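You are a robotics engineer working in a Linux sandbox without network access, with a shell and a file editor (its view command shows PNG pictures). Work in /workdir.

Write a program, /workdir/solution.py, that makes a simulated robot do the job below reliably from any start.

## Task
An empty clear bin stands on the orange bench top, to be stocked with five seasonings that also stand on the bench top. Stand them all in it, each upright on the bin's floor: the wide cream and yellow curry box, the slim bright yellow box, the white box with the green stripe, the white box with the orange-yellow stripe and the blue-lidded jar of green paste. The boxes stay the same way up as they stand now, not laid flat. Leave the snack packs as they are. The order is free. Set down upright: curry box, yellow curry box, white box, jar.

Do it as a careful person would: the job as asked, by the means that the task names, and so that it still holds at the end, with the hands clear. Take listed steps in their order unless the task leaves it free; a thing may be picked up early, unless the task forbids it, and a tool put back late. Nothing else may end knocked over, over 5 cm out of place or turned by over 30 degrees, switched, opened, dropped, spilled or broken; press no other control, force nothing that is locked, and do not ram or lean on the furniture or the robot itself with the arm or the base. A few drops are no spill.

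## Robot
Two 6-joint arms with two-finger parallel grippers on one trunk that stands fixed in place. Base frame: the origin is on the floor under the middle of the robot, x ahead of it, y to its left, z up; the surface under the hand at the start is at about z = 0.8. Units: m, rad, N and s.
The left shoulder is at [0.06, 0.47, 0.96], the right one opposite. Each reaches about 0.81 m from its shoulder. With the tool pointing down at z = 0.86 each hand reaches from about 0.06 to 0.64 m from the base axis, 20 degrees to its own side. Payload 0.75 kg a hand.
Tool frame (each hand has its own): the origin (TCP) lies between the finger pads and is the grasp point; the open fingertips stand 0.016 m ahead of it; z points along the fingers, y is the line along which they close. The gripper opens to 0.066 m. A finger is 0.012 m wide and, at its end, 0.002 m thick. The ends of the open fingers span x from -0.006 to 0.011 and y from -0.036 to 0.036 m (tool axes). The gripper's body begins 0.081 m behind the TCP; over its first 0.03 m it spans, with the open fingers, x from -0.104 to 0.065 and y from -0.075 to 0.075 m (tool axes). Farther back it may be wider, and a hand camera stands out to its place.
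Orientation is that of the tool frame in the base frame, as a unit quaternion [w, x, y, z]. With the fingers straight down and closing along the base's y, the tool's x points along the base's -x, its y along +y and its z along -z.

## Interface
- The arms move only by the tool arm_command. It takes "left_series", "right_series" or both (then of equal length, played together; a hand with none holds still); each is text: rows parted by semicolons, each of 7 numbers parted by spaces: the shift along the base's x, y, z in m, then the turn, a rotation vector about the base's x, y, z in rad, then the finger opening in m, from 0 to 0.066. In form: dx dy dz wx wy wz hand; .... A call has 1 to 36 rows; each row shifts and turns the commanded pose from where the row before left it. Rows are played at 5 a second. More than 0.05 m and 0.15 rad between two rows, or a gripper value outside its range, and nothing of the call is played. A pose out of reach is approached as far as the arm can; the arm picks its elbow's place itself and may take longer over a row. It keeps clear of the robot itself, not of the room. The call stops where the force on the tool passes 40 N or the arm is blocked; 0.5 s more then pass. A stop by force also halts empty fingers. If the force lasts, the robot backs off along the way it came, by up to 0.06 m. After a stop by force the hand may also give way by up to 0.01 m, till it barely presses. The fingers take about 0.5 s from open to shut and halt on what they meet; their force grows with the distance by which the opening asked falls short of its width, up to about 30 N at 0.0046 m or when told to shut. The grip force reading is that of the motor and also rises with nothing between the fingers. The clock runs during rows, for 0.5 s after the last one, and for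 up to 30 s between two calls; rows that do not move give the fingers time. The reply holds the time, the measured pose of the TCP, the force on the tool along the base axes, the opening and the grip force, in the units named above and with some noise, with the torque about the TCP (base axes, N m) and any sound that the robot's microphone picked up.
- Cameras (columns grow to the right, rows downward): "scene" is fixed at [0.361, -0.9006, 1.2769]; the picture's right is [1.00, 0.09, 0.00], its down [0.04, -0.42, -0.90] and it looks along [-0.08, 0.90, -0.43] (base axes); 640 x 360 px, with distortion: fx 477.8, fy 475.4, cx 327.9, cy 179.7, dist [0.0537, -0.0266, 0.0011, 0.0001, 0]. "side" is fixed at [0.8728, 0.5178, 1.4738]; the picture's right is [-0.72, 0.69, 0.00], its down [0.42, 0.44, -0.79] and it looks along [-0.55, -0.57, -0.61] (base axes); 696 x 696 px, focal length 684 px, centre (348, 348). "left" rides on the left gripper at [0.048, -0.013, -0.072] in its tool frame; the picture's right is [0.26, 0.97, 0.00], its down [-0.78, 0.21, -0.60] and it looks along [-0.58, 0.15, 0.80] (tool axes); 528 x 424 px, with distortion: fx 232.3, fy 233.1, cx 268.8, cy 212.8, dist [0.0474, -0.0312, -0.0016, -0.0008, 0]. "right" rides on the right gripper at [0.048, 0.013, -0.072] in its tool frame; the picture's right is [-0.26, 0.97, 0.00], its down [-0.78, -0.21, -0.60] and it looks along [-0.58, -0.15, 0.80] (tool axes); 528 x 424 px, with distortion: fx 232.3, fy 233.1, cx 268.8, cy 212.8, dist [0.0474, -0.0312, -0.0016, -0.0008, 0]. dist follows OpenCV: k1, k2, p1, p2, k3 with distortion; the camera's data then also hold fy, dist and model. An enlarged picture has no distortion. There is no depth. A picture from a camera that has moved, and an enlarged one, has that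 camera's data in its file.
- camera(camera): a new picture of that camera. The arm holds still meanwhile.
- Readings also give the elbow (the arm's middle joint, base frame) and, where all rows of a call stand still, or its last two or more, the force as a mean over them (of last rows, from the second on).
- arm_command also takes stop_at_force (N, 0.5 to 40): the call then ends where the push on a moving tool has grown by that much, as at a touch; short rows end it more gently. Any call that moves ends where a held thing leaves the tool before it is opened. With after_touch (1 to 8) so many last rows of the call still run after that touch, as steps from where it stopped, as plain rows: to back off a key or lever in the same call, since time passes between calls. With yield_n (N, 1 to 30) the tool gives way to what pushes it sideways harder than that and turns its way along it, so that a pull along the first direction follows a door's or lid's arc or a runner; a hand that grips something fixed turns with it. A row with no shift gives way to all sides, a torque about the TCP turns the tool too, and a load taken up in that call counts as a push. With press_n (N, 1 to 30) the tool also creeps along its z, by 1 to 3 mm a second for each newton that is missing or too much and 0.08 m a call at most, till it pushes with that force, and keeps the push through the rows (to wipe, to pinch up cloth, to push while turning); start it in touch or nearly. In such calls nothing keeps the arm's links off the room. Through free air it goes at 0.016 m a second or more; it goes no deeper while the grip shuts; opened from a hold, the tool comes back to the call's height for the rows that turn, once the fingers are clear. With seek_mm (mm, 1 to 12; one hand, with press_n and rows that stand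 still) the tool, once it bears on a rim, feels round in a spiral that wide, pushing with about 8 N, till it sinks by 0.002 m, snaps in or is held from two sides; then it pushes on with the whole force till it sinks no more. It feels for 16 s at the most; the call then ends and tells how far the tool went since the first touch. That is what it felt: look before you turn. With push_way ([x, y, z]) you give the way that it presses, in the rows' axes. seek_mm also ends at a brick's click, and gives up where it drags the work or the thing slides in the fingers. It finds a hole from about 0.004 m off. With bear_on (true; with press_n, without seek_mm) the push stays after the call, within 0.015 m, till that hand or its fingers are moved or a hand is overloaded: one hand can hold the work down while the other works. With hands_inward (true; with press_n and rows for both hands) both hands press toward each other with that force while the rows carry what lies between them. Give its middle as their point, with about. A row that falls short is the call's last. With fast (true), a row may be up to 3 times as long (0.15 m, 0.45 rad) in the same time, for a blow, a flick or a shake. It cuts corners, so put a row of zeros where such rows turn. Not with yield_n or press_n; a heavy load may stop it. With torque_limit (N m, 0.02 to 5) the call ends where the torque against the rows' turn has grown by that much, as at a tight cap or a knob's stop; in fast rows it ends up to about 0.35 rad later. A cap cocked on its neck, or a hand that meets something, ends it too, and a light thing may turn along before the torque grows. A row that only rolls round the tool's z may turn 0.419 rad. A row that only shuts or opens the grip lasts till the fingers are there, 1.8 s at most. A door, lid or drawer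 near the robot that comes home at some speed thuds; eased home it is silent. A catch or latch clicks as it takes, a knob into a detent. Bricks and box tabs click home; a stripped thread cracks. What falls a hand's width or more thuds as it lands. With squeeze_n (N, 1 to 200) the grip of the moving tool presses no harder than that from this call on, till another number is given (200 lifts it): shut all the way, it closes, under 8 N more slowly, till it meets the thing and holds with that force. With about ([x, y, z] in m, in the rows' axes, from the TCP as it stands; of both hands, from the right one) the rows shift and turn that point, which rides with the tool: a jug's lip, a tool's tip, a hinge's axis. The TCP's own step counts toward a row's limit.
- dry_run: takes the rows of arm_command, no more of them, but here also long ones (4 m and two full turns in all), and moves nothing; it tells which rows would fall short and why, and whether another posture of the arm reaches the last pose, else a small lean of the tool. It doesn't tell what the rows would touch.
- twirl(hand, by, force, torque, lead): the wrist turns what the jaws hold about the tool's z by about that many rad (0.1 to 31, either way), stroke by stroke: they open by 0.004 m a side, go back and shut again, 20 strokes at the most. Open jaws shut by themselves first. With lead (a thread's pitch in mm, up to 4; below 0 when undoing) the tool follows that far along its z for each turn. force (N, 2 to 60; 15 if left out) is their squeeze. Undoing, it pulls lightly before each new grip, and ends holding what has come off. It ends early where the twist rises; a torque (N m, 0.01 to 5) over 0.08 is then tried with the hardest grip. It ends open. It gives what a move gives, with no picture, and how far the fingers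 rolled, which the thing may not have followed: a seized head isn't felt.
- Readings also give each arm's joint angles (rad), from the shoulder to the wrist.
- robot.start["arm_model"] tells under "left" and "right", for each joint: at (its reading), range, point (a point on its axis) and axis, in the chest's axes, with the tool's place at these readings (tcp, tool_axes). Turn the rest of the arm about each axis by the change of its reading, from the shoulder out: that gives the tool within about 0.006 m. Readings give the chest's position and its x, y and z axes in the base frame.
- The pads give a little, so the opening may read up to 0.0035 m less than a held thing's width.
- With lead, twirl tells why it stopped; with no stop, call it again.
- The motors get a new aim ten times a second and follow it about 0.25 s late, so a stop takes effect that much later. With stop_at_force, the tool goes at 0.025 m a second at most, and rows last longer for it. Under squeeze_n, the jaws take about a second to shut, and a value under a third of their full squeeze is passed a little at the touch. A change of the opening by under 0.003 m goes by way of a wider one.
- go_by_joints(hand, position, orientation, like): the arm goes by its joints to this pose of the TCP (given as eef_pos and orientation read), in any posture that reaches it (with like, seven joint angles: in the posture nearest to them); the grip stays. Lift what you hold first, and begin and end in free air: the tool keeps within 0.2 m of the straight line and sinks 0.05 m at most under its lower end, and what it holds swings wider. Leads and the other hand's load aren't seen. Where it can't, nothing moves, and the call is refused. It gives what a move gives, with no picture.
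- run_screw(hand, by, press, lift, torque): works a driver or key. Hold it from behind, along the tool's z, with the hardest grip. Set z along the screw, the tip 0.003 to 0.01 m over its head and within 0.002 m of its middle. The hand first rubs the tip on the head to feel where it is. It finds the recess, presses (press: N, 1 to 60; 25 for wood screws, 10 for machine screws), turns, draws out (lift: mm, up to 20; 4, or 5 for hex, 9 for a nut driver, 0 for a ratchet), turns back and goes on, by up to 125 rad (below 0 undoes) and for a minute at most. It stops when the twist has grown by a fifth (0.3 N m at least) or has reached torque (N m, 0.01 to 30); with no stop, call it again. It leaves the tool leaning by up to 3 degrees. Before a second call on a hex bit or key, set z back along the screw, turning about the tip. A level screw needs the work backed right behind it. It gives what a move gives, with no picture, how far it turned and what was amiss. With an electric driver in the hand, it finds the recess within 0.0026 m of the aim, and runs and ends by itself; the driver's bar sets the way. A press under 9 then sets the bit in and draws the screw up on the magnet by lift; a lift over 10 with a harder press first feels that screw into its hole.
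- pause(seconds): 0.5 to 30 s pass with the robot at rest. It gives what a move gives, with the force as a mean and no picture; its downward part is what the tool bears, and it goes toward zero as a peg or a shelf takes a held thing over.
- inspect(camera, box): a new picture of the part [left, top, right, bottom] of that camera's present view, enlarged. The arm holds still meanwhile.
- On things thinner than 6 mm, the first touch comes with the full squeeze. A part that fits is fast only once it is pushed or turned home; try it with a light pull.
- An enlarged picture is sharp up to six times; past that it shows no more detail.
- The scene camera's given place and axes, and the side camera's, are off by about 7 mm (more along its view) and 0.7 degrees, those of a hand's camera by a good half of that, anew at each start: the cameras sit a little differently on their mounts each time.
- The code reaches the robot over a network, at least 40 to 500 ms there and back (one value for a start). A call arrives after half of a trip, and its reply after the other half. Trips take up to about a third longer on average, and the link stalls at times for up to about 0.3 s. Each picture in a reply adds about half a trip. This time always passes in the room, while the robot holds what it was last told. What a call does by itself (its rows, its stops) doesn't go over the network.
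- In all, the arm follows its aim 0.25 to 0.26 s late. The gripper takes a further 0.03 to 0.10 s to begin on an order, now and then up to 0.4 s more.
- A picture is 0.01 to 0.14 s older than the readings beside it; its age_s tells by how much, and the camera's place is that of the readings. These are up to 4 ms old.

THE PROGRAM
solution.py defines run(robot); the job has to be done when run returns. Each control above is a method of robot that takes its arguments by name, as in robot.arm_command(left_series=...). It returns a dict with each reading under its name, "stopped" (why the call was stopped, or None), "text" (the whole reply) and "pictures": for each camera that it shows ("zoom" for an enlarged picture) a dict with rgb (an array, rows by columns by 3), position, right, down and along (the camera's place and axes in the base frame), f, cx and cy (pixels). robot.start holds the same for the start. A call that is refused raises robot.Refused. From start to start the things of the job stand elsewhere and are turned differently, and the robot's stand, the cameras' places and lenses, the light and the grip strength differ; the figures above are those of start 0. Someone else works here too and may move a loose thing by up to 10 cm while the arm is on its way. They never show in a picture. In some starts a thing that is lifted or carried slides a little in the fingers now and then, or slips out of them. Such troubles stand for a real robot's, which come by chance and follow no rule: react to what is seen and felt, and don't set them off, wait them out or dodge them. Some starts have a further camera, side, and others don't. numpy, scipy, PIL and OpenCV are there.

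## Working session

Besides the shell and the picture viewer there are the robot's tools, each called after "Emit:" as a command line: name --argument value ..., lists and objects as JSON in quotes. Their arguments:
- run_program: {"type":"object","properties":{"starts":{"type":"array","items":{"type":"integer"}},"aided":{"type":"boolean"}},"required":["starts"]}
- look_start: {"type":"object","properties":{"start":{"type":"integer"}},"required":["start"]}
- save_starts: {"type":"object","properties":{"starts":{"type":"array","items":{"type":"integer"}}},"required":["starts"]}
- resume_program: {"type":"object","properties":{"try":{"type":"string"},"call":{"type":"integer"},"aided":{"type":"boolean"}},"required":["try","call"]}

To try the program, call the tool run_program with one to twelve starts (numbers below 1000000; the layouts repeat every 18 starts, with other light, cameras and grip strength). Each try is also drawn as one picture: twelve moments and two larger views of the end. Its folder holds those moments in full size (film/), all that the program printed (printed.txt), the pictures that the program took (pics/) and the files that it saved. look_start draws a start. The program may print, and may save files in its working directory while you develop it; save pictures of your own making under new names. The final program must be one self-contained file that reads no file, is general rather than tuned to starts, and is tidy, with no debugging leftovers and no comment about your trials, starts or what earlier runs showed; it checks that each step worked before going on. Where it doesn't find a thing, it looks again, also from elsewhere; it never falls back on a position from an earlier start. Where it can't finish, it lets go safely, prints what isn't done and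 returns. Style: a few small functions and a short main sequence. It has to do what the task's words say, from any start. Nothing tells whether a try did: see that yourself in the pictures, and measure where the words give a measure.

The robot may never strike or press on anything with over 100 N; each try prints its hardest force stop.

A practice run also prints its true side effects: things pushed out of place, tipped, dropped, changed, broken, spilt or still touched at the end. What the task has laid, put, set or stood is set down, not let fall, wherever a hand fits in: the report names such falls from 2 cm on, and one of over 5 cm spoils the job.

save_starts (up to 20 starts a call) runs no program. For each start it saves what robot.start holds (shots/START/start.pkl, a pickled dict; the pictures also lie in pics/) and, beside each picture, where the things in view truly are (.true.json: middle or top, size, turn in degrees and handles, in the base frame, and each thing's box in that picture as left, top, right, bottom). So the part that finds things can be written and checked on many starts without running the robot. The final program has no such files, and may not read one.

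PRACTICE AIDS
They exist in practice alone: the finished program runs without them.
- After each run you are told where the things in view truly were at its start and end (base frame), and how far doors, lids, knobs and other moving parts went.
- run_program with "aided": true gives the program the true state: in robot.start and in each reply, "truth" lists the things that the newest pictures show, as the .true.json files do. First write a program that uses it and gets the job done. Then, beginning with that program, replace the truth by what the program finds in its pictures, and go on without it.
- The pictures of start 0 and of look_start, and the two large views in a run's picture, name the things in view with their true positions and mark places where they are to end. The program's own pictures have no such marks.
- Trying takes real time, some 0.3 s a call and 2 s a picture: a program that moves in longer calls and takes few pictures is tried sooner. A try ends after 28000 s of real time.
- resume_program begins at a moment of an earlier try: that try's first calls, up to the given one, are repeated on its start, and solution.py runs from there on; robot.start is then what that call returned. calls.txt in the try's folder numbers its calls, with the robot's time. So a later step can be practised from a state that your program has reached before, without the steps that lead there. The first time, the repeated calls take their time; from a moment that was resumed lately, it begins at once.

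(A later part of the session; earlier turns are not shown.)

```bash
cd /workdir; ls; ls dev; wc -l dev/p*.py; cat dev/build.sh; cat dev/p1_see.py
```

```text
dev
pics
runs
shots
solution.py
start0
build.sh
c0.png
c1.png
c10.png
c4.png
calib.py
calib0.pkl
calib1.pkl
calib10.pkl
calib4.pkl
errmodel.py
events.py
hands.png
inhand.py
kin.py
lay.py
m.png
m0.png
m18.png
m2.png
mock.py
mont.py
motion_part.py
moved.py
o0.txt
o1.txt
o10.txt
o4.txt
outl.py
p1_see.py
p2_arm.py
p3_job.py
p4_dev.py
pics.py
ranges.py
replay.py
scenes0.png
scenes1.png
show.py
sides.png
t1.py
t2.py
test_hand.py
test_plan.py
test_see.py
tips.py
track.py
v0_24.png
v0_27.png
v0_4.png
v1_4.png
v1_6.png
v4_0.png
v4_23.png
v4_31.png
v4_4.png
v4_5.png
  402 dev/p1_see.py
  329 dev/p2_arm.py
  168 dev/p3_job.py
   87 dev/p4_dev.py
    5 dev/pics.py
  991 total
#!/bin/sh
cd /workdir
if [ "$1" = final ]; then cat dev/p1_see.py dev/p2_arm.py dev/p3_job.py | grep -v '^ *DBG(' > solution.py
else cat dev/p1_see.py dev/p2_arm.py dev/p3_job.py dev/p4_dev.py > solution.py; fi
python3 -c "import ast;ast.parse(open('solution.py').read())"; wc -l solution.py
"""Stand five seasonings upright in the clear bin.

The hand cameras find the things by fitting their known shapes to edges in the pictures. The same
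fits measure how far each arm truly is from its readings, and every move is corrected by that.
"""
import copy
import itertools
from collections import namedtuple

import cv2
import numpy as np
from scipy.spatial.transform import Rotation as Rot

BENCH = 0.8                              # height of the bench top
BIN_SIZE = (0.238, 0.275, 0.1)           # between the middles of the walls, and up to the rim
FLOOR = BENCH + 0.004                    # height of the bin's floor
LID = (0.0255, 0.015)                    # radius and height of the jar's lid
GOODS = {                                # length, thickness, height; blue/green ratio of the top
    "curry box": ((0.125, 0.027, 0.072), (0.44, 0.74)),
    "first white box": ((0.105, 0.030, 0.070), (0.78, 1.15)),
    "second white box": ((0.105, 0.030, 0.070), (0.78, 1.15)),
    "slim yellow box": ((0.045, 0.030, 0.115), (0.0, 0.48)),
    "jar": ((0.062, 0.062, 0.122), (1.25, 9.0)),
}
WORK_AREA = ((0.14, 0.72), (-0.62, 0.60))
UP = np.array([0.0, 0.0, 1.0])
OPEN = 0.066

# Spreads of what is estimated, each as turns (rad) and then shifts (m).
ARM_SPREAD = [0.02] * 3 + [0.05] * 3 + [0.005] * 3 + [0.008] * 3 + [0.001] * 3
SCENE_SPREAD = [0.012] * 3 + [0.008] * 3
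PICTURE_SPREAD = [0.003] * 3 + [0.001] * 3
FOUND_SPREAD = [0.004, 0.004, 0.15, 0.04, 0.04, 0.001]
CREEP_SPREAD = [0.0, 0.0, 0.02, 0.0007, 0.0007, 0.0]


def turn_z(angle):
    return Rot.from_rotvec(np.multiply.outer(angle, UP))


def ramp(value, low, high):
    return np.clip((value - low) / (high - low), 0, 1)


# ---------------------------------------------------------------- shapes

def prism_edges(corners, low, high, step, uprights=True):
    """Points on a prism's edges, as rows of: point, tangent, normals of the two faces there."""
    rows = []
    corners = np.c_[corners, np.zeros(len(corners))]
    ways = np.roll(corners, -1, axis=0) - corners
    normals = np.cross(ways, UP) / np.linalg.norm(ways, axis=1, keepdims=True)
    for i, (corner, way) in enumerate(zip(corners, ways)):
        edges = [(corner + high * UP, way, UP), (corner + low * UP, way, -UP)]
        if uprights:
            edges.append((corner + low * UP, (high - low) * UP, normals[i - 1]))
        for start, along, other in edges:
            length = np.linalg.norm(along)
            count = max(1, round(length / step))
            rows += [[start + along * (k + 0.5) / count, along / length, normals[i], other]
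                     for k in range(count)]
    return np.array(rows)


class Thing:
    """A thing of the job. Its origin is the middle of its foot; pos is None while it is lost."""

    def __init__(self, name, size, tint, slot):
        self.name, self.size, self.tint = name, np.array(size), tint
        self.slot = np.arange(slot, slot + 6)
        self.pos, self.rot, self.seen = None, Rot.identity(), False
        if name == "jar":
            angles = np.linspace(0, 2 * np.pi, 28, endpoint=False)
            corners = LID[0] * np.c_[np.cos(angles), np.sin(angles)]
            self.edges = prism_edges(corners, size[2] - LID[1], size[2], 0.01, uprights=False)
        else:
            corners = np.array([[1, -1], [1, 1], [-1, 1], [-1, -1]]) * self.size[:2] / 2
            foot, step = (FLOOR - BENCH, 0.014) if name == "bin" else (0, 0.007)
            self.edges = prism_edges(corners, foot, size[2], step)
        rim = self.edges[self.edges[:, 3, 2] > 0.5]
        self.top = np.vstack([rim[::2, 0] - 0.005 * rim[::2, 2], [size[2] * UP]])

    @property
    def yaw(self):
        return self.rot.as_euler("ZYX")[0]

    def on_outline(self, eye):
        """Which edge points lie on the outline, for eyes given in the thing's own frame."""
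        sight = eye[..., None, :] - self.edges[:, 0]
        first, second = ((sight * self.edges[:, k]).sum(-1) > 0 for k in (2, 3))
        return (first != second) | (self.name == "bin")

    def entry(self, eye, points):
        """At what share of the way from the eye to each point that line meets the thing, if at all."""
        axes = self.rot.as_matrix()
        faces = np.array([[-0.5, -0.5, 0], [0.5, 0.5, 1]]) * self.size + [[-0.002], [0.002]]
        shares = (faces[:, None] - (eye - self.pos) @ axes) / ((points - eye) @ axes + 1e-12)
        enter, leave = shares.min(0).max(-1), shares.max(0).min(-1)
        return np.where(np.maximum(enter, 0) < leave, enter, np.inf)


# ---------------------------------------------------------------- pictures

class Mount:
    """What carries a camera: its pose as it is read, and the errors between that and the true one."""

    def __init__(self, robot, name, slot):
        self.robot, self.name, self.slot = robot, name, np.array(slot)
        self.read_pos, self.read_rot = np.array(robot.start["pictures"][name]["position"]), Rot.identity()
        self.errors, self.error_map, self.camera_shift = np.zeros(len(slot)), np.eye(6), np.zeros(3)

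    def look(self):
        return View(self, self.robot.camera(camera=self.name)["pictures"][self.name])


class View:
    """One picture, with colour ratios that do not depend on shade."""

    def __init__(self, mount, picture):
        self.mount, self.error_map = mount, mount.error_map
        self.read_pos, self.read_rot = mount.read_pos, mount.read_rot
        self.focal = np.array([picture["f"], picture.get("fy", picture["f"])])
        self.centre = np.array([picture["cx"], picture["cy"]])
        lens = np.vstack([np.c_[np.diag(self.focal), self.centre], UP])
        rgb = cv2.undistort(picture["rgb"], lens, np.array(picture.get("dist", np.zeros(5)), float))
        rgb = cv2.GaussianBlur(rgb.astype(np.float32), (0, 0), 0.7) + 5
        self.red, green, blue = cv2.split(rgb)
        self.pale = np.clip(green / self.red, 0.35, 1.05)      # about 0.45 on the orange bench
        self.blue = 2 * blue / rgb.sum(2)
        self.tint = blue / green
        self.orange = ramp(self.pale, 0.8, 0.7) * ramp(self.red, 70, 90)
        self.light = rgb.max(2) / np.average(self.red + 1, weights=self.orange + 1e-6)
        self.clear = 1 - cv2.dilate(np.float32(self.light < 0.36), np.ones((5, 5)))
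        self.ground = cv2.morphologyEx(self.pale, cv2.MORPH_OPEN, np.ones((9, 9)))
        self.likenesses, self.others = {}, []
        axes = Rot.from_matrix(np.array([picture[k] for k in ("right", "down", "along")]).T)
        self.mount_rot = self.read_rot.inv() * axes
        self.mount_pos = self.read_rot.inv().apply(picture["position"] - self.read_pos)
        self.aim(np.zeros(6))

    def aim(self, slack):
        """Place the camera by the arm's known errors and a further error of this picture alone."""
        error = self.error_map @ self.mount.errors + slack
        self.tool_pos = self.read_pos + error[3:]
        self.tool_rot = Rot.from_rotvec(error[:3]) * self.read_rot
        self.eye = self.tool_pos + self.tool_rot.apply(self.mount_pos + self.mount.camera_shift)
        self.axes = (self.tool_rot * self.mount_rot).as_matrix()

    def project(self, points):
        local = (points - self.eye) @ self.axes
        return local[..., :2] / np.maximum(local[..., 2:], 0.005) * self.focal + self.centre

    def at_pixels(self, image, pixels):
        grid = pixels.reshape(len(pixels), -1, 2).astype(np.float32)
        return cv2.remap(image, grid, None, cv2.INTER_LINEAR).reshape(pixels.shape[:-1])

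    def at(self, image, points):
        return self.at_pixels(image, self.project(points))

    def likeness(self, thing):
        """How well each pixel has the colour of the thing's top, or of the bin's thin edges."""
        if thing.tint not in self.likenesses:
            if thing.name == "bin":
                lines = ramp(self.pale - self.ground, 0.04, 0.14) * ramp(self.ground, 0.85, 0.7) * self.clear
                like = cv2.GaussianBlur(cv2.dilate(lines, np.ones((5, 5))), (0, 0), 2.5)
            else:
                low, high = thing.tint
                like = (ramp(self.pale, 0.72, 0.86) * ramp(self.light, 0.45, 0.6)
                        * ramp(self.tint, low - 0.06, low + 0.02) * ramp(self.tint, high + 0.06, high - 0.02))
            self.likenesses[thing.tint] = np.float32(like)
        return self.likenesses[thing.tint]

    def outline_image(self, thing):
        """An image in which the thing is brighter than what lies behind it."""
        return self.blue if thing.name == "jar" else self.pale

    def unhidden(self, thing, points, beyond):
        """Which lines of sight to these points meet no other thing, up to that share of their length."""
        entries = [other.entry(self.eye, points) for other in self.others if other.name != thing.name]
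        return np.min(entries + [np.full(len(points), np.inf)], axis=0) > beyond

    def match_edges(self, thing, span):
        """For each outline point in sight: place, pixels per metre, pixels to its edge, contrast."""
        edges = thing.edges[thing.on_outline(thing.rot.inv().apply(self.eye - thing.pos))]
        points = thing.pos + thing.rot.apply(edges[:, 0])
        pixels = self.project(points)
        slopes = np.stack([(self.project(points + 1e-4 * e) - pixels) / 1e-4 for e in np.eye(3)], 1)
        along, outward = (np.einsum("ni,nij->nj", thing.rot.apply(way), slopes)
                          for way in (edges[:, 1], edges[:, 2] + edges[:, 3]))
        across = along[:, ::-1] * [1, -1] / (np.linalg.norm(along, axis=1, keepdims=True) + 1e-9)
        across *= np.where((across * outward).sum(1, keepdims=True) < 0, -1, 1)
        steps = np.arange(-span - 3, span + 3.1, 0.5)
        line = pixels[:, None] + steps[:, None] * across[:, None]
        profile = self.at_pixels(self.outline_image(thing), line)
        if thing.name == "bin":
            contrast = 1.5 * (profile[:, 6:-6] - np.maximum(profile[:, :-12], profile[:, 12:]))
        else:
            contrast = profile[:, 3:-9] - profile[:, 9:-3]
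        steps, clear = steps[6:-6], self.at_pixels(self.clear, line[:, 6:-6]) > 0.9
        contrast *= clear
        peak = steps[(contrast * np.exp(-0.5 * (steps / span) ** 2)).argmax(1)]
        near = np.maximum(contrast, 0) ** 4 * (abs(steps - peak[:, None]) <= 1.5)
        offsets = near @ steps / (near.sum(1) + 1e-12)
        seen = clear[:, 2 * span] & self.unhidden(thing, points, 1 if thing.name == "jar" else 9)
        if thing.name == "bin":
            seen &= self.at_pixels(self.ground, pixels) < 0.8
        elif thing.name != "jar":
            seen &= self.at_pixels(self.orange, line[:, -1]) > 0.5
        gains = np.einsum("nij,nj->ni", slopes, across)
        return points[seen], gains[seen], offsets[seen], near.max(1)[seen] ** 0.25, seen.mean()

    def evidence(self, thing):
        """The share of the outline in sight, the share of that on edges, and the top's likeness."""
        _, _, offsets, contrast, in_sight = self.match_edges(thing, 3)
        if len(offsets) < 8:
            return 0.0, 0.0, 0.0
        support = np.mean((abs(offsets) < 1.5) & (contrast > 0.09))
        if thing.name == "bin":
            return in_sight, support, 1.0
        top = thing.pos + thing.rot.apply(thing.top)
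        clear = self.at(self.clear, top) * self.unhidden(thing, top, 1)
        return in_sight, support, self.at(self.likeness(thing), top) @ clear / max(clear.sum(), 3)

    def guesses(self, thing, count):
        """The best few upright poses, near its last place if it has one, as rows of x, y and yaw."""
        like = self.likeness(thing)
        step, turns = {"bin": (0.012, 45), "jar": (0.005, 1)}.get(thing.name, (0.005, 24))
        spots = np.stack(np.meshgrid(*(np.arange(*r, step) for r in WORK_AREA), BENCH), -1).reshape(-1, 3)
        keep = np.linalg.norm(spots - self.eye, axis=1) < 0.003 * self.focal[0]
        if thing.pos is not None:
            keep &= np.linalg.norm(spots - thing.pos, axis=1) < 0.14
        if thing.name == "bin":
            keep &= (abs(spots[:, 1]) < 0.35) & (abs(spots[:, 0] - 0.42) < 0.22)
        else:
            ring = spots[:, None] + turn_z(np.arange(12) * np.pi / 6).apply([0.045, 0, 0])
            keep &= self.at(cv2.blur(like, (3, 3)), spots + thing.size[2] * UP) > 0.6
            keep &= self.at(self.orange, ring).mean(1) > 0.2
        spots = spots[keep]
        if not len(spots):
            return []
        yaws = np.arange(turns) * np.pi / turns
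        scores = np.array([self.rate(thing, like, spots, turn_z(yaw)) for yaw in yaws])
        found = []
        while len(found) < count and scores.max() > 0.2:
            turn, spot = np.unravel_index(scores.argmax(), scores.shape)
            found.append([*spots[spot, :2], yaws[turn]])
            scores[np.ix_(abs(np.sin(yaws - yaws[turn])) < 0.4,
                          np.linalg.norm(spots - spots[spot], axis=1) < 0.025)] = 0
        return found

    def rate(self, thing, like, spots, rot):
        """A rough score of the thing standing at each of the spots."""
        edges = thing.edges[::2] if thing.name != "jar" else thing.edges[::3]
        points = spots[:, None] + rot.apply(edges[:, 0])
        if thing.name == "bin":
            return self.at(like, points).mean(1) * 2
        outline = thing.on_outline(rot.inv().apply(self.eye - spots))[:, ::3 if thing.name == "jar" else 2]
        margin = 0.004 * rot.apply(edges[:, 2] + edges[:, 3])
        image = self.outline_image(thing)
        step = ramp(self.at(image, points - margin) - self.at(image, points + margin), 0.03, 0.25)
        step *= self.at(self.clear, points + margin)
        top = self.at(like, spots[:, None] + rot.apply(thing.top)).mean(1)
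        return top * (step * outline).sum(1) / outline.sum(1)


def find_camera_shift(views):
    """How far the camera sits off its mount, from where the open fingertips show in its pictures."""
    red = np.max([view.red for view in views], axis=0)
    view, rays = views[0], []
    for side in (-1, 1):
        tip = view.tool_pos + view.tool_rot.apply([0.007, side * 0.0335, 0.014])
        corner = view.project(tip).astype(int) - 35
        patch = cv2.resize(red[corner[1]:, corner[0]:][:70, :70], None, fx=4, fy=4)
        dark = patch < 0.7 * np.percentile(patch, 3) + 0.3 * np.percentile(patch, 90)
        _, labels, stats, _ = cv2.connectedComponentsWithStats(dark.astype(np.uint8))
        if len(stats) < 2:
            return None
        pixels = np.argwhere(labels == 1 + stats[1:, cv2.CC_STAT_AREA].argmax())[:, ::-1]
        reach = pixels @ [-side, -1]
        pixel = corner + (pixels[reach >= reach.max() - 2].mean(0) + 0.5) / 4 - 0.5
        rays.append(view.mount_rot.apply([*(pixel - view.centre) / view.focal, 1]))
    depths, misfit = np.linalg.lstsq(np.c_[-rays[0], rays[1]], [0, 0.067, 0], rcond=None)[:2]
    shift = [0.007, 0, 0.014] - view.mount_pos - depths @ rays / 2
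    return shift if np.linalg.norm(shift) < 0.014 and misfit[0] < 0.003 ** 2 else None


# ---------------------------------------------------------------- what is known

class World:
    """The poses of the things and the errors of both arms, with their joint covariance."""

    def __init__(self, robot):
        self.hands = [Hand(robot, "left", range(6, 21)), Hand(robot, "right", range(21, 36))]
        self.scene = Mount(robot, "scene", range(72, 78))
        self.bin = Thing("bin", BIN_SIZE, None, 36)
        self.goods = [Thing(name, *GOODS[name], 42 + 6 * i) for i, name in enumerate(GOODS)]
        self.cov = np.diag(np.square(PICTURE_SPREAD + 2 * ARM_SPREAD + 6 * FOUND_SPREAD + SCENE_SPREAD))

    def reset(self, slot, spread):
        self.cov[slot] = self.cov[:, slot] = 0
        self.cov[slot, slot] = np.square(spread)

    def put(self, thing, x, y, yaw):
        """Begin anew with the thing standing about there."""
        inside = thing is not self.bin and self.depth_in_bin(np.array([x, y, BENCH])) > 0
        thing.pos, thing.rot = np.array([x, y, FLOOR if inside else BENCH]), turn_z(yaw)
        self.reset(thing.slot, FOUND_SPREAD)

    def depth_in_bin(self, points):
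        """How far inside the bin's walls the points lie, seen from above."""
        if self.bin.pos is None:
            return -1.0
        local = (points - self.bin.pos) @ self.bin.rot.as_matrix()
        return (self.bin.size[:2] / 2 - abs(local[..., :2])).min(-1)

    def fit(self, view, things, spans, keep=True):
        """Move the camera and the things till their outlines lie on the picture's edges."""
        self.reset(np.arange(6), PICTURE_SPREAD)
        mount, state = view.mount, np.zeros(len(self.cov))
        errors, poses = mount.errors, [(thing.pos, thing.rot) for thing in things]
        view.aim(state[:6])
        for span in spans:
            rows, offsets, weights = [], [], []
            for thing in things:
                points, gains, offset, contrast, _ = view.match_edges(thing, span)
                row = np.zeros((len(points), len(state)))
                row[:, :6] = -np.c_[np.cross(points - view.tool_pos, gains), gains]
                row[:, mount.slot] = row[:, :6] @ view.error_map
                row[:, thing.slot] = np.c_[np.cross(points - thing.pos, gains), gains]
                rows.append(row), offsets.append(offset), weights.append(ramp(contrast, 0.06, 0.2))
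            rows, weights = np.vstack(rows), np.concatenate(weights)
            wanted = np.concatenate(offsets) + rows @ state
            for tolerance in span * np.array([1, 0.6, 0.4, 0.4]):
                trust = weights / (1 + ((wanted - rows @ state) / tolerance) ** 2) ** 2
                cov = np.linalg.solve(np.eye(len(state)) + self.cov @ (rows.T * trust) @ rows, self.cov)
                state = cov @ (rows.T @ (trust * wanted))
            mount.errors = errors + state[mount.slot]
            view.aim(state[:6])
            for thing, (pos, rot) in zip(things, poses):
                thing.pos = pos + state[thing.slot[3:]]
                thing.rot = Rot.from_rotvec(state[thing.slot[:3]]) * rot
        if not keep:
            mount.errors = errors
            return
        self.cov = (cov + cov.T) / 2
        for other in self.hands + [self.scene]:
            if other is not mount:
                other.errors = other.errors + state[other.slot]
        for thing in self.standing():
            if thing not in things:
                thing.pos = thing.pos + state[thing.slot[3:]]
                thing.rot = Rot.from_rotvec(state[thing.slot[:3]]) * thing.rot

    def standing(self):
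        held = [hand.held for hand in self.hands]
        return [t for t in self.goods + [self.bin] if t.pos is not None and t not in held]

    def try_out(self, view, thing, spans):
        """Fit a copy of the thing, changing nothing; give the copy and the evidence for it."""
        trial = copy.copy(thing)
        self.fit(view, [trial], spans, keep=False)
        evidence = view.evidence(trial)
        view.aim(np.zeros(6))
        return trial, evidence

    def search(self, view, thing, taken):
        """The rough pose at which this picture clearly shows the thing, apart from the taken places."""
        best, best_score, cov = None, 0.42 if thing is self.bin else 0.58, self.cov
        for guess in view.guesses(thing, 5):
            trial, self.cov = copy.copy(thing), cov.copy()
            self.put(trial, *guess)
            if thing is self.bin or all(np.linalg.norm(trial.pos - t.pos) > 0.035 for t in taken):
                _, (in_sight, support, colour) = self.try_out(view, trial, (8, 6, 4, 3, 2, 2))
                DBG(thing.name,np.round(guess,3),1,1,round(in_sight,2),round(support,2),round(colour,2))
                if in_sight > 0.55 and colour > 0.9 and support ** 2 * in_sight ** 0.5 > best_score:
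                    best, best_score = guess, support ** 2 * in_sight ** 0.5
        self.cov = cov
        return best

    def observe(self, view):
        """Update everything from one picture, and return the things that it shows."""
        seen, doubted = [], []
        view.others = [thing for thing in self.goods if thing.pos is not None]
        things = [self.bin] if view.mount is self.scene else self.goods + [self.bin]
        for thing in [thing for thing in self.standing() if thing in things]:
            self.cov[thing.slot, thing.slot] += np.square(CREEP_SPREAD)
            _, (in_sight, support, colour) = self.try_out(view, thing, (8, 5, 3, 2))
            DBG(thing.name,'track',view.mount.name,1,round(in_sight,2),round(support,2),round(colour,2))
            if in_sight > 0.3:
                (seen if support > 0.55 and colour > 0.7 else doubted).append(thing)
        view.others = [thing for thing in view.others if thing not in doubted]
        for thing in doubted + [thing for thing in things if thing.pos is None]:
            guess = self.search(view, thing, view.others)
            if guess:
                self.put(thing, *guess)
                seen.append(thing)
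                view.others += [thing] * (thing is not self.bin)
        if seen:
            self.fit(view, seen, (8, 6, 4, 3, 2, 2))
        for thing in seen:
            thing.seen = True
        return seen
```

```bash
cd /workdir; cat dev/p2_arm.py
```

```text
# ---------------------------------------------------------------- the arms

UPPER_ARM, FOREARM, WRIST_TO_TCP = 0.306, 0.3, 0.2
REACH = 0.575                            # shoulder to wrist, with the elbow still a little bent


class Interrupted(Exception):
    """A step could not be finished as it was planned."""


def tool_rot(heading, lean):
    """Fingers down, leaning ahead along the heading and closing across it."""
    return turn_z(heading) * Rot.from_euler("y", np.pi - lean)


class Hand(Mount):
    """One arm: its readings, the errors between them and its true pose, and its moves."""

    def __init__(self, robot, name, slot):
        super().__init__(robot, name, slot)
        self.side = 1 if name == "left" else -1
        self.model = robot.start["arm_model"][name]
        self.held, self.grip, self.opening, self.reach = None, None, OPEN, REACH
        self.read(robot.start)

    def read(self, reply):
        """Take in a reply. error_map gives the tool's turn and shift per unit of each error:
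        six joint offsets, a shift of the base, and a turn and a shift of the tool."""
        self.read_pos = np.array(reply[self.name + "_eef_pos"])
        self.read_rot = Rot.from_quat(np.roll(reply[self.name + "_orientation"], -1))
        self.gap, self.push = reply[self.name + "_finger_gap"], reply[self.name + "_wrist_force"][2]
        turns = np.subtract(reply[self.name + "_joint angles"], self.model["at"])
        rot, shift, axes, points = np.eye(3), np.zeros(3), [], []
        for axis, point, turn in zip(self.model["axis"], self.model["point"], turns):
            if any(axis):
                axes.append(rot @ axis)
                points.append(rot @ point + shift)
                step = Rot.from_rotvec(np.multiply(axis, turn)).as_matrix()
                rot, shift = rot @ step, shift + rot @ (point - step @ point)
        levers = rot @ self.model["tcp"] + shift - np.array(points)
        self.error_map = np.c_[np.r_[np.transpose(axes), np.cross(axes, levers).T], np.eye(6)[:, 3:],
                               np.kron(np.eye(2), self.read_rot.as_matrix())]
        if self.held:
            self.carry_along()

    def carry_along(self):
        """Put the held thing where the grip has it."""
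        (pos, rot), (offset, turn) = self.pose, grip_pose(self.held, self.grip, np.zeros(3), self.grip.turn)
        self.held.rot = rot * turn.inv()
        self.held.pos = pos - self.held.rot.apply(offset)

    @property
    def pose(self):
        error = self.error_map @ self.errors
        return self.read_pos + error[3:], Rot.from_rotvec(error[:3]) * self.read_rot

    @property
    def shoulder(self):
        return self.robot.start["chest position"] + self.errors[6:9] + self.model["point"][1]

    def azimuth(self, pos):
        return np.arctan2((pos - self.shoulder)[..., 1], (pos - self.shoulder)[..., 0])

    def stretch(self, pos, rot):
        return np.linalg.norm(pos - rot.apply(WRIST_TO_TCP * UP) - self.shoulder, axis=-1)

    def strain(self, pos, rot):
        """A cost for tool poses near the limits of the arm; from 1 on they are not to be used."""
        wrist = pos - rot.apply(WRIST_TO_TCP * UP)
        stretch = self.stretch(pos, rot)
        bend = (stretch ** 2 + FOREARM ** 2 - UPPER_ARM ** 2) / (2 * stretch * FOREARM)
        dip = np.arccos(np.minimum(bend, 1)) - np.arcsin((wrist - self.shoulder)[..., 2] / stretch)
        forearm = Rot.from_euler("ZY", np.stack([self.azimuth(wrist), dip], -1))
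        twist, pitch, roll = (forearm.inv() * rot * Rot.from_euler("y", -np.pi / 2)).as_euler("XYX").T
        excess = [(stretch - 0.55) / (REACH - 0.55), (0.28 - stretch) / 0.09, (0.7 - pitch) / 0.35,
                  (pitch - 1.8) / 0.25, (abs(twist) - 1.0) / 0.8, (abs(roll) - 1.6) / 1.2]
        return (np.maximum(excess, 0) ** 3).sum(0)

    def within_reach(self, pos, rot):
        """The orientation, leaned away from the shoulder as far as it takes to reach pos."""
        axis = turn_z(self.azimuth(pos)).apply([0, -1, 0])
        leaned = Rot.from_rotvec(np.outer(np.arange(0, 0.8, 0.01), axis)) * rot
        return leaned[int(np.maximum(self.stretch(pos, leaned), self.reach).argmin())]

    def between(self, start, end, shares):
        """Poses along a straight line, with the heading going the way that the wrist can roll."""
        angles = []
        for pos, rot in (start, end):
            euler = (rot * tool_rot(0, 0).inv()).as_euler("ZYX")
            euler[0] -= 2 * np.pi * np.round((euler[0] - self.azimuth(pos)) / (2 * np.pi))
            angles.append(euler)
        return [(start[0] + share * (end[0] - start[0]),
                 Rot.from_euler("ZYX", angles[0] + share * (angles[1] - angles[0])) * tool_rot(0, 0))
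                for share in shares]

    def play(self, rows):
        text = ";".join(" ".join(f"{value:.5f}" for value in (*row, self.opening)) for row in rows)
        reply = self.robot.arm_command(**{self.name + "_series": text})
        self.read(reply)
        if self.held and self.gap < grip_width(self.held, self.grip) - 0.012:
            thing, self.held = self.held, None
            thing.pos = None
            raise Interrupted(f"the {thing.name} slipped out")
        if reply["stopped"]:
            self.reach = max(self.reach - 0.005, 0.55)      # a stretched arm's friction reads as force
            if np.sum(rows, axis=0)[2] < -0.008:
                raise Interrupted("the hand was stopped on its way down")

    def set_opening(self, opening):
        self.opening = opening
        self.play(np.zeros((3, 6)))

    def step_to(self, pos, rot, pace=0.03):
        """Shift and turn the command by what the true pose lacks of this one."""
        now_pos, now_rot = self.pose
        shift, turn = pos - now_pos, (rot * now_rot.inv()).as_rotvec()
        count = 1 + int(max(np.linalg.norm(shift) / pace, np.linalg.norm(turn) / (4 * pace)))
        self.play([np.r_[shift, turn] / count] * count)

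    def move(self, pos, rot, leg=0.1, tolerance=0.006, pace=0.03):
        """Go there leg by leg, making up after each for what the soft joints lag or sag."""
        start = self.pose
        turn = sum((b[1] * a[1].inv()).magnitude() for a, b in
                   itertools.pairwise(self.between(start, (pos, rot), (0, 0.5, 1))))
        count = 1 + int(max(np.linalg.norm(pos - start[0]) / leg, turn / 0.8))
        for way_pos, way_rot in self.between(start, (pos, rot), np.arange(1, count + 1) / count):
            rot = self.within_reach(way_pos, way_rot)
            self.step_to(way_pos, rot, pace)
        for _ in range(6):
            now_pos, now_rot = self.pose
            if max(np.linalg.norm(pos - now_pos), 0.1 * (rot * now_rot.inv()).magnitude()) < tolerance:
                break
            self.step_to(pos, rot, pace)

    def lower(self, pos, rot):
        """Go straight down to pos, or till the held thing bears; then take that push back."""
        lag, free_push = 0, 0
        for _ in range(30):
            height = self.pose[0][2] - pos[2]
            if height < 0.0005 or lag > 0.018 or (lag > 0.006 and self.push > free_push + 7):
                break
            aim = pos + (height - np.clip(0.45 * height, 0.005, 0.04)) * UP
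            self.step_to(aim, self.within_reach(aim, rot), pace=0.02)
            lag = max(lag + self.pose[0][2] - aim[2], 0) * (height < 0.035)
            free_push = self.push if lag < 0.002 else free_push
        if lag > 0.002:
            self.play([np.r_[lag * UP, 0, 0, 0]])
        if self.pose[0][2] - pos[2] > 0.024:
            raise Interrupted(f"the {self.held.name} did not get down to the floor")

    def rise(self, height):
        pos, rot = self.pose
        if pos[2] < height - 0.005:
            self.move(np.r_[pos[:2], height], rot, leg=0.05, tolerance=0.012)

    def travel(self, pos, rot, height):
        """Go there without passing under that height on the way."""
        self.rise(height)
        high = not self.held and min(pos[2], self.pose[0][2]) > height + 0.06
        self.move(np.r_[pos[:2], max(pos[2], height)], rot, *((0.4, 0.03) if high else (0.14, 0.008)))
        if pos[2] < height:
            self.move(pos, rot, leg=0.04)


# ---------------------------------------------------------------- planning

Grip = namedtuple("Grip", "lean depth back turn")     # TCP under the top and behind the middle
Move = namedtuple("Move", "thing hand grip spot heading cost")


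def grips_of(thing):
    leans = np.radians([0, 10, 20, 30, 40, 50])
    if thing.name == "jar":
        return [Grip(lean, 0.0075, 0, 0) for lean in leans]
    if thing.size[0] < OPEN:
        return [Grip(*grip) for grip in itertools.product(leans, (0.026, 0.014), [0], (0, np.pi / 2))]
    return [Grip(*grip) for grip in itertools.product(leans[:4], (0.024, 0.012), (0, 0.02), [0])]


def grip_width(thing, grip):
    return 2 * LID[0] if thing.name == "jar" else thing.size[0 if grip.turn else 1]


def grip_opening(thing, grip):
    return min(OPEN, grip_width(thing, grip) + 0.024)


def grip_pose(thing, grip, foot, heading):
    """The tool's pose when it holds the thing standing on that foot point."""
    offset = turn_z(heading).apply([-grip.back, 0, thing.size[2] - grip.depth])
    return foot + offset, tool_rot(heading, grip.lean)


def gripper_points(opening):
    """Points on the outside of the fingers, their rail and the two cameras, in the tool's frame."""
    points = []
    for z, half_width, thickness in ((0.016, 0.008, 0.003), (0, 0.012, 0.011), (-0.016, 0.017, 0.019),
                                     (-0.034, 0.022, 0.028), (-0.055, 0.028, 0.034)):
        points += itertools.product(0.002 + np.array([-1, 0, 1]) * half_width,
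                                    np.array([-1, 1]) * (opening / 2 + thickness), [z])
    points += itertools.product((-0.034, 0, 0.034), np.linspace(-0.075, 0.075, 7), [-0.081])
    points += itertools.product((-0.104, -0.08, -0.056), (-0.024, 0, 0.024), [-0.085])
    points += itertools.product([0.05], (-0.024, 0, 0.024), [-0.068])
    points += itertools.product([0.066], (-0.024, 0, 0.024), [-0.08])
    return np.array(points)


def foot_points(thing):
    if thing.name == "jar":
        return turn_z(np.arange(12) * np.pi / 6).apply([thing.size[0] / 2, 0, 0])
    grid = itertools.product(np.linspace(-0.5, 0.5, 2 + int(thing.size[0] / 0.025)), (-0.5, 0.5), [0])
    return np.array(list(grid)) * thing.size


def distance_to(points, thing, foot, yaw):
    """From points to the thing standing there; below zero inside it."""
    local = (points - foot) @ turn_z(yaw).as_matrix()
    if thing.name == "jar":
        aside = np.hypot(local[..., 0], local[..., 1]) - thing.size[0] / 2
    else:
        aside = corner_distance(abs(local[..., 0]) - thing.size[0] / 2, abs(local[..., 1]) - thing.size[1] / 2)
    return corner_distance(aside, local[..., 2] - thing.size[2])


def corner_distance(a, b):
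    return np.where((a > 0) & (b > 0), np.hypot(a, b), np.maximum(a, b))


def crowding(clearance):
    """A cost for passing close to something; from 1 on it is too close."""
    return np.maximum((0.026 - clearance) / 0.021, 0) ** 3


def clearance(world, points, inside, others):
    """The least distance from each set of points to the bin's walls and the other things."""
    aside = world.depth_in_bin(points) * (1 if inside else -1) - 0.003
    distances = [corner_distance(aside, points[..., 2] - BENCH - BIN_SIZE[2])]
    distances += [distance_to(points, other, other.pos, other.yaw) for other in others]
    return np.min(distances, axis=(0, -1))


def reach_cost(hand, thing, pos, rot):
    """The strain at a grip pose, and a cost for having to lean the thing to lift it over the rim."""
    lifted = pos + (BIN_SIZE[2] + 0.03) * UP
    return hand.strain(pos, rot) + np.maximum((hand.stretch(lifted, rot) - REACH) / 0.055, 0) ** 2


def best_pick(world, thing, hand, grip, others):
    """The cost and the heading of the best way to take the thing with this grip."""
    count = 12 if thing.name == "jar" else 2
    headings = thing.yaw + grip.turn + np.arange(count) * 2 * np.pi / count
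    pos, rot = grip_pose(thing, grip, thing.pos, headings)
    points = pos[:, None] + gripper_points(grip_opening(thing, grip)) @ rot.inv().as_matrix()
    room = clearance(world, points, world.depth_in_bin(thing.pos) > 0, others)
    costs = reach_cost(hand, thing, pos, rot) + 0.5 * crowding(room)
    costs += 0.02 * (1 - np.cos(headings - hand.azimuth(pos))) + ramp(points[..., 0].max(1), 0.72, 0.8)
    return costs.min(), headings[costs.argmin()]


def placed_points(thing, grip, heading):
    """Points of the gripper and of the thing that it sets down, from that thing's foot."""
    pos, rot = grip_pose(thing, grip, np.zeros(3), heading)
    return np.vstack([pos + rot.apply(gripper_points(grip_opening(thing, grip))),
                      turn_z(heading - grip.turn).apply(foot_points(thing))])


def moves_for(world, thing, others, picks):
    """For each spot and heading in the bin, the cheapest of the picks that can put the thing there."""
    grid = itertools.product(np.arange(-7, 8) * 0.012, np.arange(-8, 9) * 0.0125, [FLOOR - BENCH])
    spots = world.bin.pos + world.bin.rot.apply(list(grid))
    inside = [other for other in others if world.depth_in_bin(other.pos) > -0.12]
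    moves, count = [], 8 if thing.name == "jar" else 4
    for heading in world.bin.yaw + np.arange(count) * 2 * np.pi / count:
        best = {}
        for hand, grip, pick_cost in picks:
            costs = pick_cost + reach_cost(hand, thing, *grip_pose(thing, grip, spots, heading))
            useful = np.flatnonzero(costs < [best[i].cost if i in best else 2 for i in range(len(spots))])
            points = spots[useful, None] + placed_points(thing, grip, heading)
            for i, cost in zip(useful, costs[useful] + crowding(clearance(world, points, True, inside))):
                if cost < (best[i].cost if i in best else 2):
                    best[i] = Move(thing, hand, grip, spots[i], heading, cost)
        moves += best.values()
    return moves


def picks_for(world, thing, others):
    picks = []
    for hand, grip in itertools.product(world.hands, grips_of(thing)):
        cost, _ = best_pick(world, thing, hand, grip, others)
        cost += 0.3 * grip.lean ** 2 + 8 * grip.back + 10 * (0.026 - grip.depth) + 0.03 * grip.turn
        if cost < 1.5:
            picks.append((hand, grip, cost))
    return sorted(picks, key=lambda pick: pick[2])


def plan(world, todo, first_picks=None):
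    """Moves that put all these things into the bin in this order, so that each leaves the rest room."""
    options = []
    for i, thing in enumerate(todo):
        others = [t for t in world.standing() if t not in todo[:i + 1] and t is not world.bin]
        picks = first_picks if i == 0 and first_picks else picks_for(world, thing, others)
        moves = moves_for(world, thing, [t for t in others if t not in todo], picks)
        if moves:
            points = np.float32([m.spot + placed_points(thing, m.grip, m.heading) for m in moves])
            options.append((moves, np.array([m.cost for m in moves]), np.array([m.spot for m in moves]), points))
        elif i == 0:
            return None
    random, clashes = np.random.default_rng(0), {}

    def clash(level, earlier, index):
        if (level, earlier, index) not in clashes:
            move = options[earlier][0][index]
            room = distance_to(options[level][3], move.thing, move.spot, move.heading - move.grip.turn)
            clashes[level, earlier, index] = crowding(room.min(1))
        return clashes[level, earlier, index]

    best, best_total = None, np.inf
    for trial in range(60):
        chosen, total = [], 0
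        for level, (_, costs, spots, _) in enumerate(options):
            costs = costs + sum(clash(level, *earlier) for earlier in enumerate(chosen))
            pull = random.normal(size=3) * 3 * (trial > 0 and level < len(options) - 1)
            chosen.append(int((costs + spots @ pull).argmin()))
            total += costs[chosen[-1]] + costs[chosen[-1]] ** 2
        if total < best_total:
            best, best_total = [options[level][0][i] for level, i in enumerate(chosen)], total
    return best
```

```bash
cd /workdir; cat dev/p3_job.py; cat dev/p4_dev.py
```

```text
# ---------------------------------------------------------------- the job

TRAVEL_HEIGHT = BENCH + 0.19
SURVEY = ((0.32, 0.36), (0.52, 0.36), (0.42, 0.06))    # spots for the left hand to look at; mirrored


def park(hand):
    spot = np.array([0.22, 0.42 * hand.side, 1.18])
    if np.linalg.norm(hand.pose[0] - spot) > 0.04:
        hand.travel(spot, tool_rot(0, 0), TRAVEL_HEIGHT)


def make_way(world, hand):
    park(world.hands[hand is world.hands[0]])


def look_at(world, hand, target, distance, swing=0.0):
    """A picture of that spot from about that far, with the tool leaning no more than it has to."""
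    leans = np.arange(0.1, 0.9, 0.05)
    rots = turn_z(hand.azimuth(target) + swing) * Rot.from_euler("y", (np.pi - leans)[:, None])
    spots = target - rots.apply([0.03 - 0.25 * distance, 0, distance])
    best = int((hand.strain(spots, rots) + 0.2 * leans).argmin())
    make_way(world, hand)
    hand.travel(spots[best], rots[best], TRAVEL_HEIGHT)
    return hand.look()


def survey(world):
    """Look over the bench with both hands, and measure where their cameras sit."""
    for hand in world.hands:
        views = [hand.look()] + [look_at(world, hand, np.array([x, y * hand.side, BENCH]), 0.4) for x, y in SURVEY]
        shift = find_camera_shift(views)
        if shift is not None:
            hand.camera_shift = shift
        for view in views[1:]:
            world.observe(view)
    world.observe(world.scene.look())


def find_lost(world):
    """Look from more and more places, till all the things are found."""
    for swing, hand, (x, y) in itertools.product((0.6, -0.6, 0), world.hands, SURVEY):
        if all(thing.pos is not None for thing in world.goods + [world.bin]):
            break
        world.observe(look_at(world, hand, np.array([x, y * hand.side, BENCH]), 0.36, swing))


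def confirm(world, thing):
    """Look at the thing from above till a picture shows it standing; else it counts as lost."""
    free = [hand for hand in world.hands if not hand.held]
    hand = min(free, key=lambda hand: np.linalg.norm(thing.pos - hand.shoulder))
    for swing in (0, 0.8, -0.8):
        if thing in world.observe(look_at(world, hand, thing.pos, 0.25 + thing.size[1] / 2, swing)):
            return
    thing.pos = None


def take(world, move):
    """Come up to the thing, looking at it on the way, and grip it."""
    thing, hand, grip = move.thing, move.hand, move.grip
    others = [t for t in world.standing() if t not in (thing, world.bin)]
    turn = best_pick(world, thing, hand, grip, others)[1] - thing.yaw

    def short_of_grip(distance):
        pos, rot = grip_pose(thing, grip, thing.pos, thing.yaw + turn)
        return pos - rot.apply(distance * UP), rot

    def check():
        before = thing.pos, thing.yaw
        if thing not in world.observe(hand.look()):
            withdraw(hand)
            confirm(world, thing)
            raise Interrupted(f"the {thing.name} is not where it was")
        if np.linalg.norm(thing.pos - before[0]) > 0.025 or np.cos(thing.yaw - before[1]) < 0.96:
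            raise Interrupted(f"the {thing.name} has moved")

    make_way(world, hand)
    hand.opening = grip_opening(thing, grip)
    hand.travel(*short_of_grip(grip.depth + 0.11), TRAVEL_HEIGHT)
    check()
    hand.move(*short_of_grip((grip.depth + 0.03) / np.cos(grip.lean)), leg=0.04, tolerance=0.003)
    check()
    hand.move(*short_of_grip(0), leg=0.025, tolerance=0.002, pace=0.012)
    hand.set_opening(0)
    if abs(hand.gap - grip_width(thing, grip) + 0.002) > 0.006:
        raise Interrupted(f"the fingers missed the {thing.name}")
    hand.held, hand.grip = thing, grip
    hand.carry_along()


def carry(world, hand, move):
    """Bring the held thing to above its spot, high enough to pass over everything."""
    pos, rot = grip_pose(move.thing, move.grip, move.spot, move.heading)
    height = pos[2] + max(thing.size[2] for thing in world.standing()) + 0.04
    hand.travel(np.r_[pos[:2], height], rot, height)
    return pos, rot


def set_down(world, move):
    """Stand the held thing on the bin's floor and let go of it."""
    thing, hand, before = move.thing, move.hand, world.bin.pos
    pos, rot = carry(world, hand, move)
    world.observe(world.scene.look())
    if np.linalg.norm(world.bin.pos - before) > 0.012:
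        confirm(world, world.bin)
        raise Interrupted("the bin has moved")
    hand.lower(pos, rot)
    hand.held = None
    world.put(thing, *thing.pos[:2], thing.yaw)
    hand.set_opening(grip_opening(thing, move.grip))
    for other in world.goods:
        other.seen = False
    withdraw(hand)
    if thing not in world.observe(hand.look()):
        confirm(world, thing)


def withdraw(hand):
    """Open empty fingers and draw them back along themselves, if they are down among the things."""
    if hand.opening == 0:
        hand.set_opening(OPEN)
    pos, rot = hand.pose
    if pos[2] < TRAVEL_HEIGHT - 0.04:
        hand.move(pos - rot.apply(0.045 * UP), rot, leg=0.025, pace=0.015)
        hand.move(pos - rot.apply(0.13 * UP), rot)


def to_do(world):
    """The things that are known to be outside the bin, a held one first."""
    held = [hand.held for hand in world.hands if hand.held]
    return held + [t for t in world.standing() if t is not world.bin and world.depth_in_bin(t.pos) < 0]


def stock_next(world):
    """Put one more thing into the bin; False once no more can be done."""
    for hand in world.hands:
        if hand.held:
            set_down(world, plan(world, to_do(world), [(hand, hand.grip, 0)])[0])
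            return True
        withdraw(hand)
    if not to_do(world):
        for thing in world.standing():
            if not thing.seen:
                confirm(world, thing)
    find_lost(world)
    moves = to_do(world) and plan(world, to_do(world))
    if not moves:
        return False
    take(world, moves[0])
    return True


def run(robot):
    world = World(robot)
    survey(world)
    for _ in range(30):
        try:
            if not stock_next(world):
                break
        except Interrupted as reason:
            print("Trying again:", reason)
            for hand in world.hands: hand.look()
    for hand in world.hands:
        park(hand)
    left = [thing.name for thing in world.goods if thing.pos is None or thing in to_do(world)]
    print("Not in the bin: " + ", ".join(left) if left else "All five stand in the bin.")


# ================================================================ development only
import pickle, sys, traceback, time as _time
DBG = lambda *a: LOG('    ev', *a) if a[2] == 'scene' else None
NM = {'curry box': ['curry box'], 'first white box': ['five-spice box', 'ginger powder box'], 'second white box': ['five-spice box', 'ginger powder box'], 'slim yellow box': ['wasabi box'], 'jar': ['chive paste jar'], 'bin': ['empty bin']}
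LOGF = [None]
TRUTH = {}


def LOG(*a):
    if LOGF[0]: print(*a, file=LOGF[0], flush=True)


def err(t):
    cs = [TRUTH[n] for n in NM[t.name] if n in TRUTH]
    if t.pos is None: return t.name[:2] + '?'
    if not cs: return '%s[%d,%d,%d]' % (t.name[:2], *(t.pos[:2] * 1000).round(), np.degrees(t.yaw))
    mid = t.pos + t.rot.apply([0, 0, t.size[2] / 2])
    c = min(cs, key=lambda c: np.linalg.norm(mid - c['centre']))
    d = (mid - c['centre']) * 1000
    y = (np.degrees(t.yaw) - c['yaw'] + 90) % 180 - 90
    return '%s(%d,%d,%d%s%s)' % (t.name[:2], *d.round(), '' if t.name == 'jar' else ',%d' % round(y), ' T%d' % c['tilt'] if c.get('tilt', 0) > 1.5 else '')


class Spy:
    def __init__(s, robot):
        s.robot, s.start, s.Refused, s.calls = robot, robot.start, robot.Refused, []
        TRUTH.update({t['name']: t for t in s.start.get('truth', []) if 'centre' in t})

    def __getattr__(s, name):
        def call(**k):
            r = getattr(s.robot, name)(**k)
            TRUTH.update({t['name']: t for t in r.get('truth') or [] if 'centre' in t})
            s.calls.append((name, k, r))
            if name == 'arm_command':
                h = [x for x in ('left', 'right') if x + '_series' in k][0]
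                rows = np.array([[float(v) for v in row.split()] for row in k[h + '_series'].split(';')])
                extra = [l for l in r['text'].split('\n') if not l.startswith(('time', 'left_', 'right_', 'chest')) and 'joints allow' not in l]
                LOG('  #%d t%.1f %s n%d d%s -> %s gap%.1f F%s %s %s' % (len(s.calls), r['time'], h[0], len(rows), (rows[:, :3].sum(0) * 1000).round().astype(int).tolist(), (np.array(r[h + '_eef_pos']) * 1000).round(1).tolist(), r[h + '_finger_gap'] * 1000, np.round(r[h + '_wrist_force']).astype(int).tolist(), r['stopped'] or '', extra or ''))
            return r
        return call


def _wrap(owner, name, after=None, before=None):
    old = owner[name] if isinstance(owner, dict) else getattr(owner, name)

    def new(*a, **k):
        if before: before(*a, **k)
        r = old(*a, **k)
        if after: after(r, *a, **k)
        return r
    owner.__setitem__(name, new) if isinstance(owner, dict) else setattr(owner, name, new)


SPY, VIEWS = [None], []
def _view(r, v, h, pic):
    v.n = len(SPY[0].calls); v.truth = dict(TRUTH); v.pic = pic
    if getattr(h, 'held', None): LOG('held #%d' % v.n, err(h.held), np.round([np.degrees(h.grip.lean), h.grip.depth * 1e3, h.grip.back * 1e3], 1))
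def _obs(seen, w, v):
    keep = dict(TRUTH); TRUTH.update(v.truth)
    LOG('see #%d %s:' % (v.n, v.mount.name[0]), ' '.join(err(t) for t in seen)); TRUTH.update(keep)
    if HOOK[0]: HOOK[0](w, v, seen)
HOOK = [None]
_wrap(View, '__init__', _view)
_wrap(World, 'observe', _obs)
_wrap(Hand, 'move', lambda r, h, pos, rot, *a, **k: LOG('  move res', ((h.pose[0] - pos) * 1000).round(1), round(np.degrees((h.pose[1] * rot.inv()).magnitude()), 1)))
_wrap(globals(), 'plan', lambda P, *a, **k: LOG('plan', P and '|'.join('%s %s l%d d%d b%d t%d c%.2f @%d,%d h%d' % (m.thing.name[:2], m.hand.name[0], round(np.degrees(m.grip.lean)), m.grip.depth * 1e3, m.grip.back * 1e3, np.degrees(m.grip.turn), m.cost, *(m.spot[:2] * 1e3), np.degrees(m.heading)) for m in P)))
_wrap(globals(), 'find_camera_shift', lambda r, *a: LOG('shift', None if r is None else (r * 1000).round(1)))
for _n in ('take', 'set_down', 'confirm'):
    _wrap(globals(), _n, before=lambda *a, _n=_n, **k: LOG('==', _n))
_wrap(Hand, 'lower', lambda r, h, pos, rot: LOG('== let_go', err(h.held), 'res', ((h.pose[0] - pos) * 1000).round(1)))
_wrap(Hand, 'carry_along', lambda r, h: LOG('      in hand', err(h.held)))
_run, _print = run, print
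def print(*a, **k):
    _print(*a, **k)
    if 'file' not in k: LOG('PRINT', *a)


def run(robot, log='log.txt', save=True):
    LOGF[0] = open(log, 'w')
    SPY[0] = spy = Spy(robot)
    try:
        _run(spy)
    except Exception:
        LOG(traceback.format_exc()); print('CRASH', traceback.format_exc()[-200:])
    if save: pickle.dump((spy.start, spy.calls), open('log.pkl', 'wb'))
```

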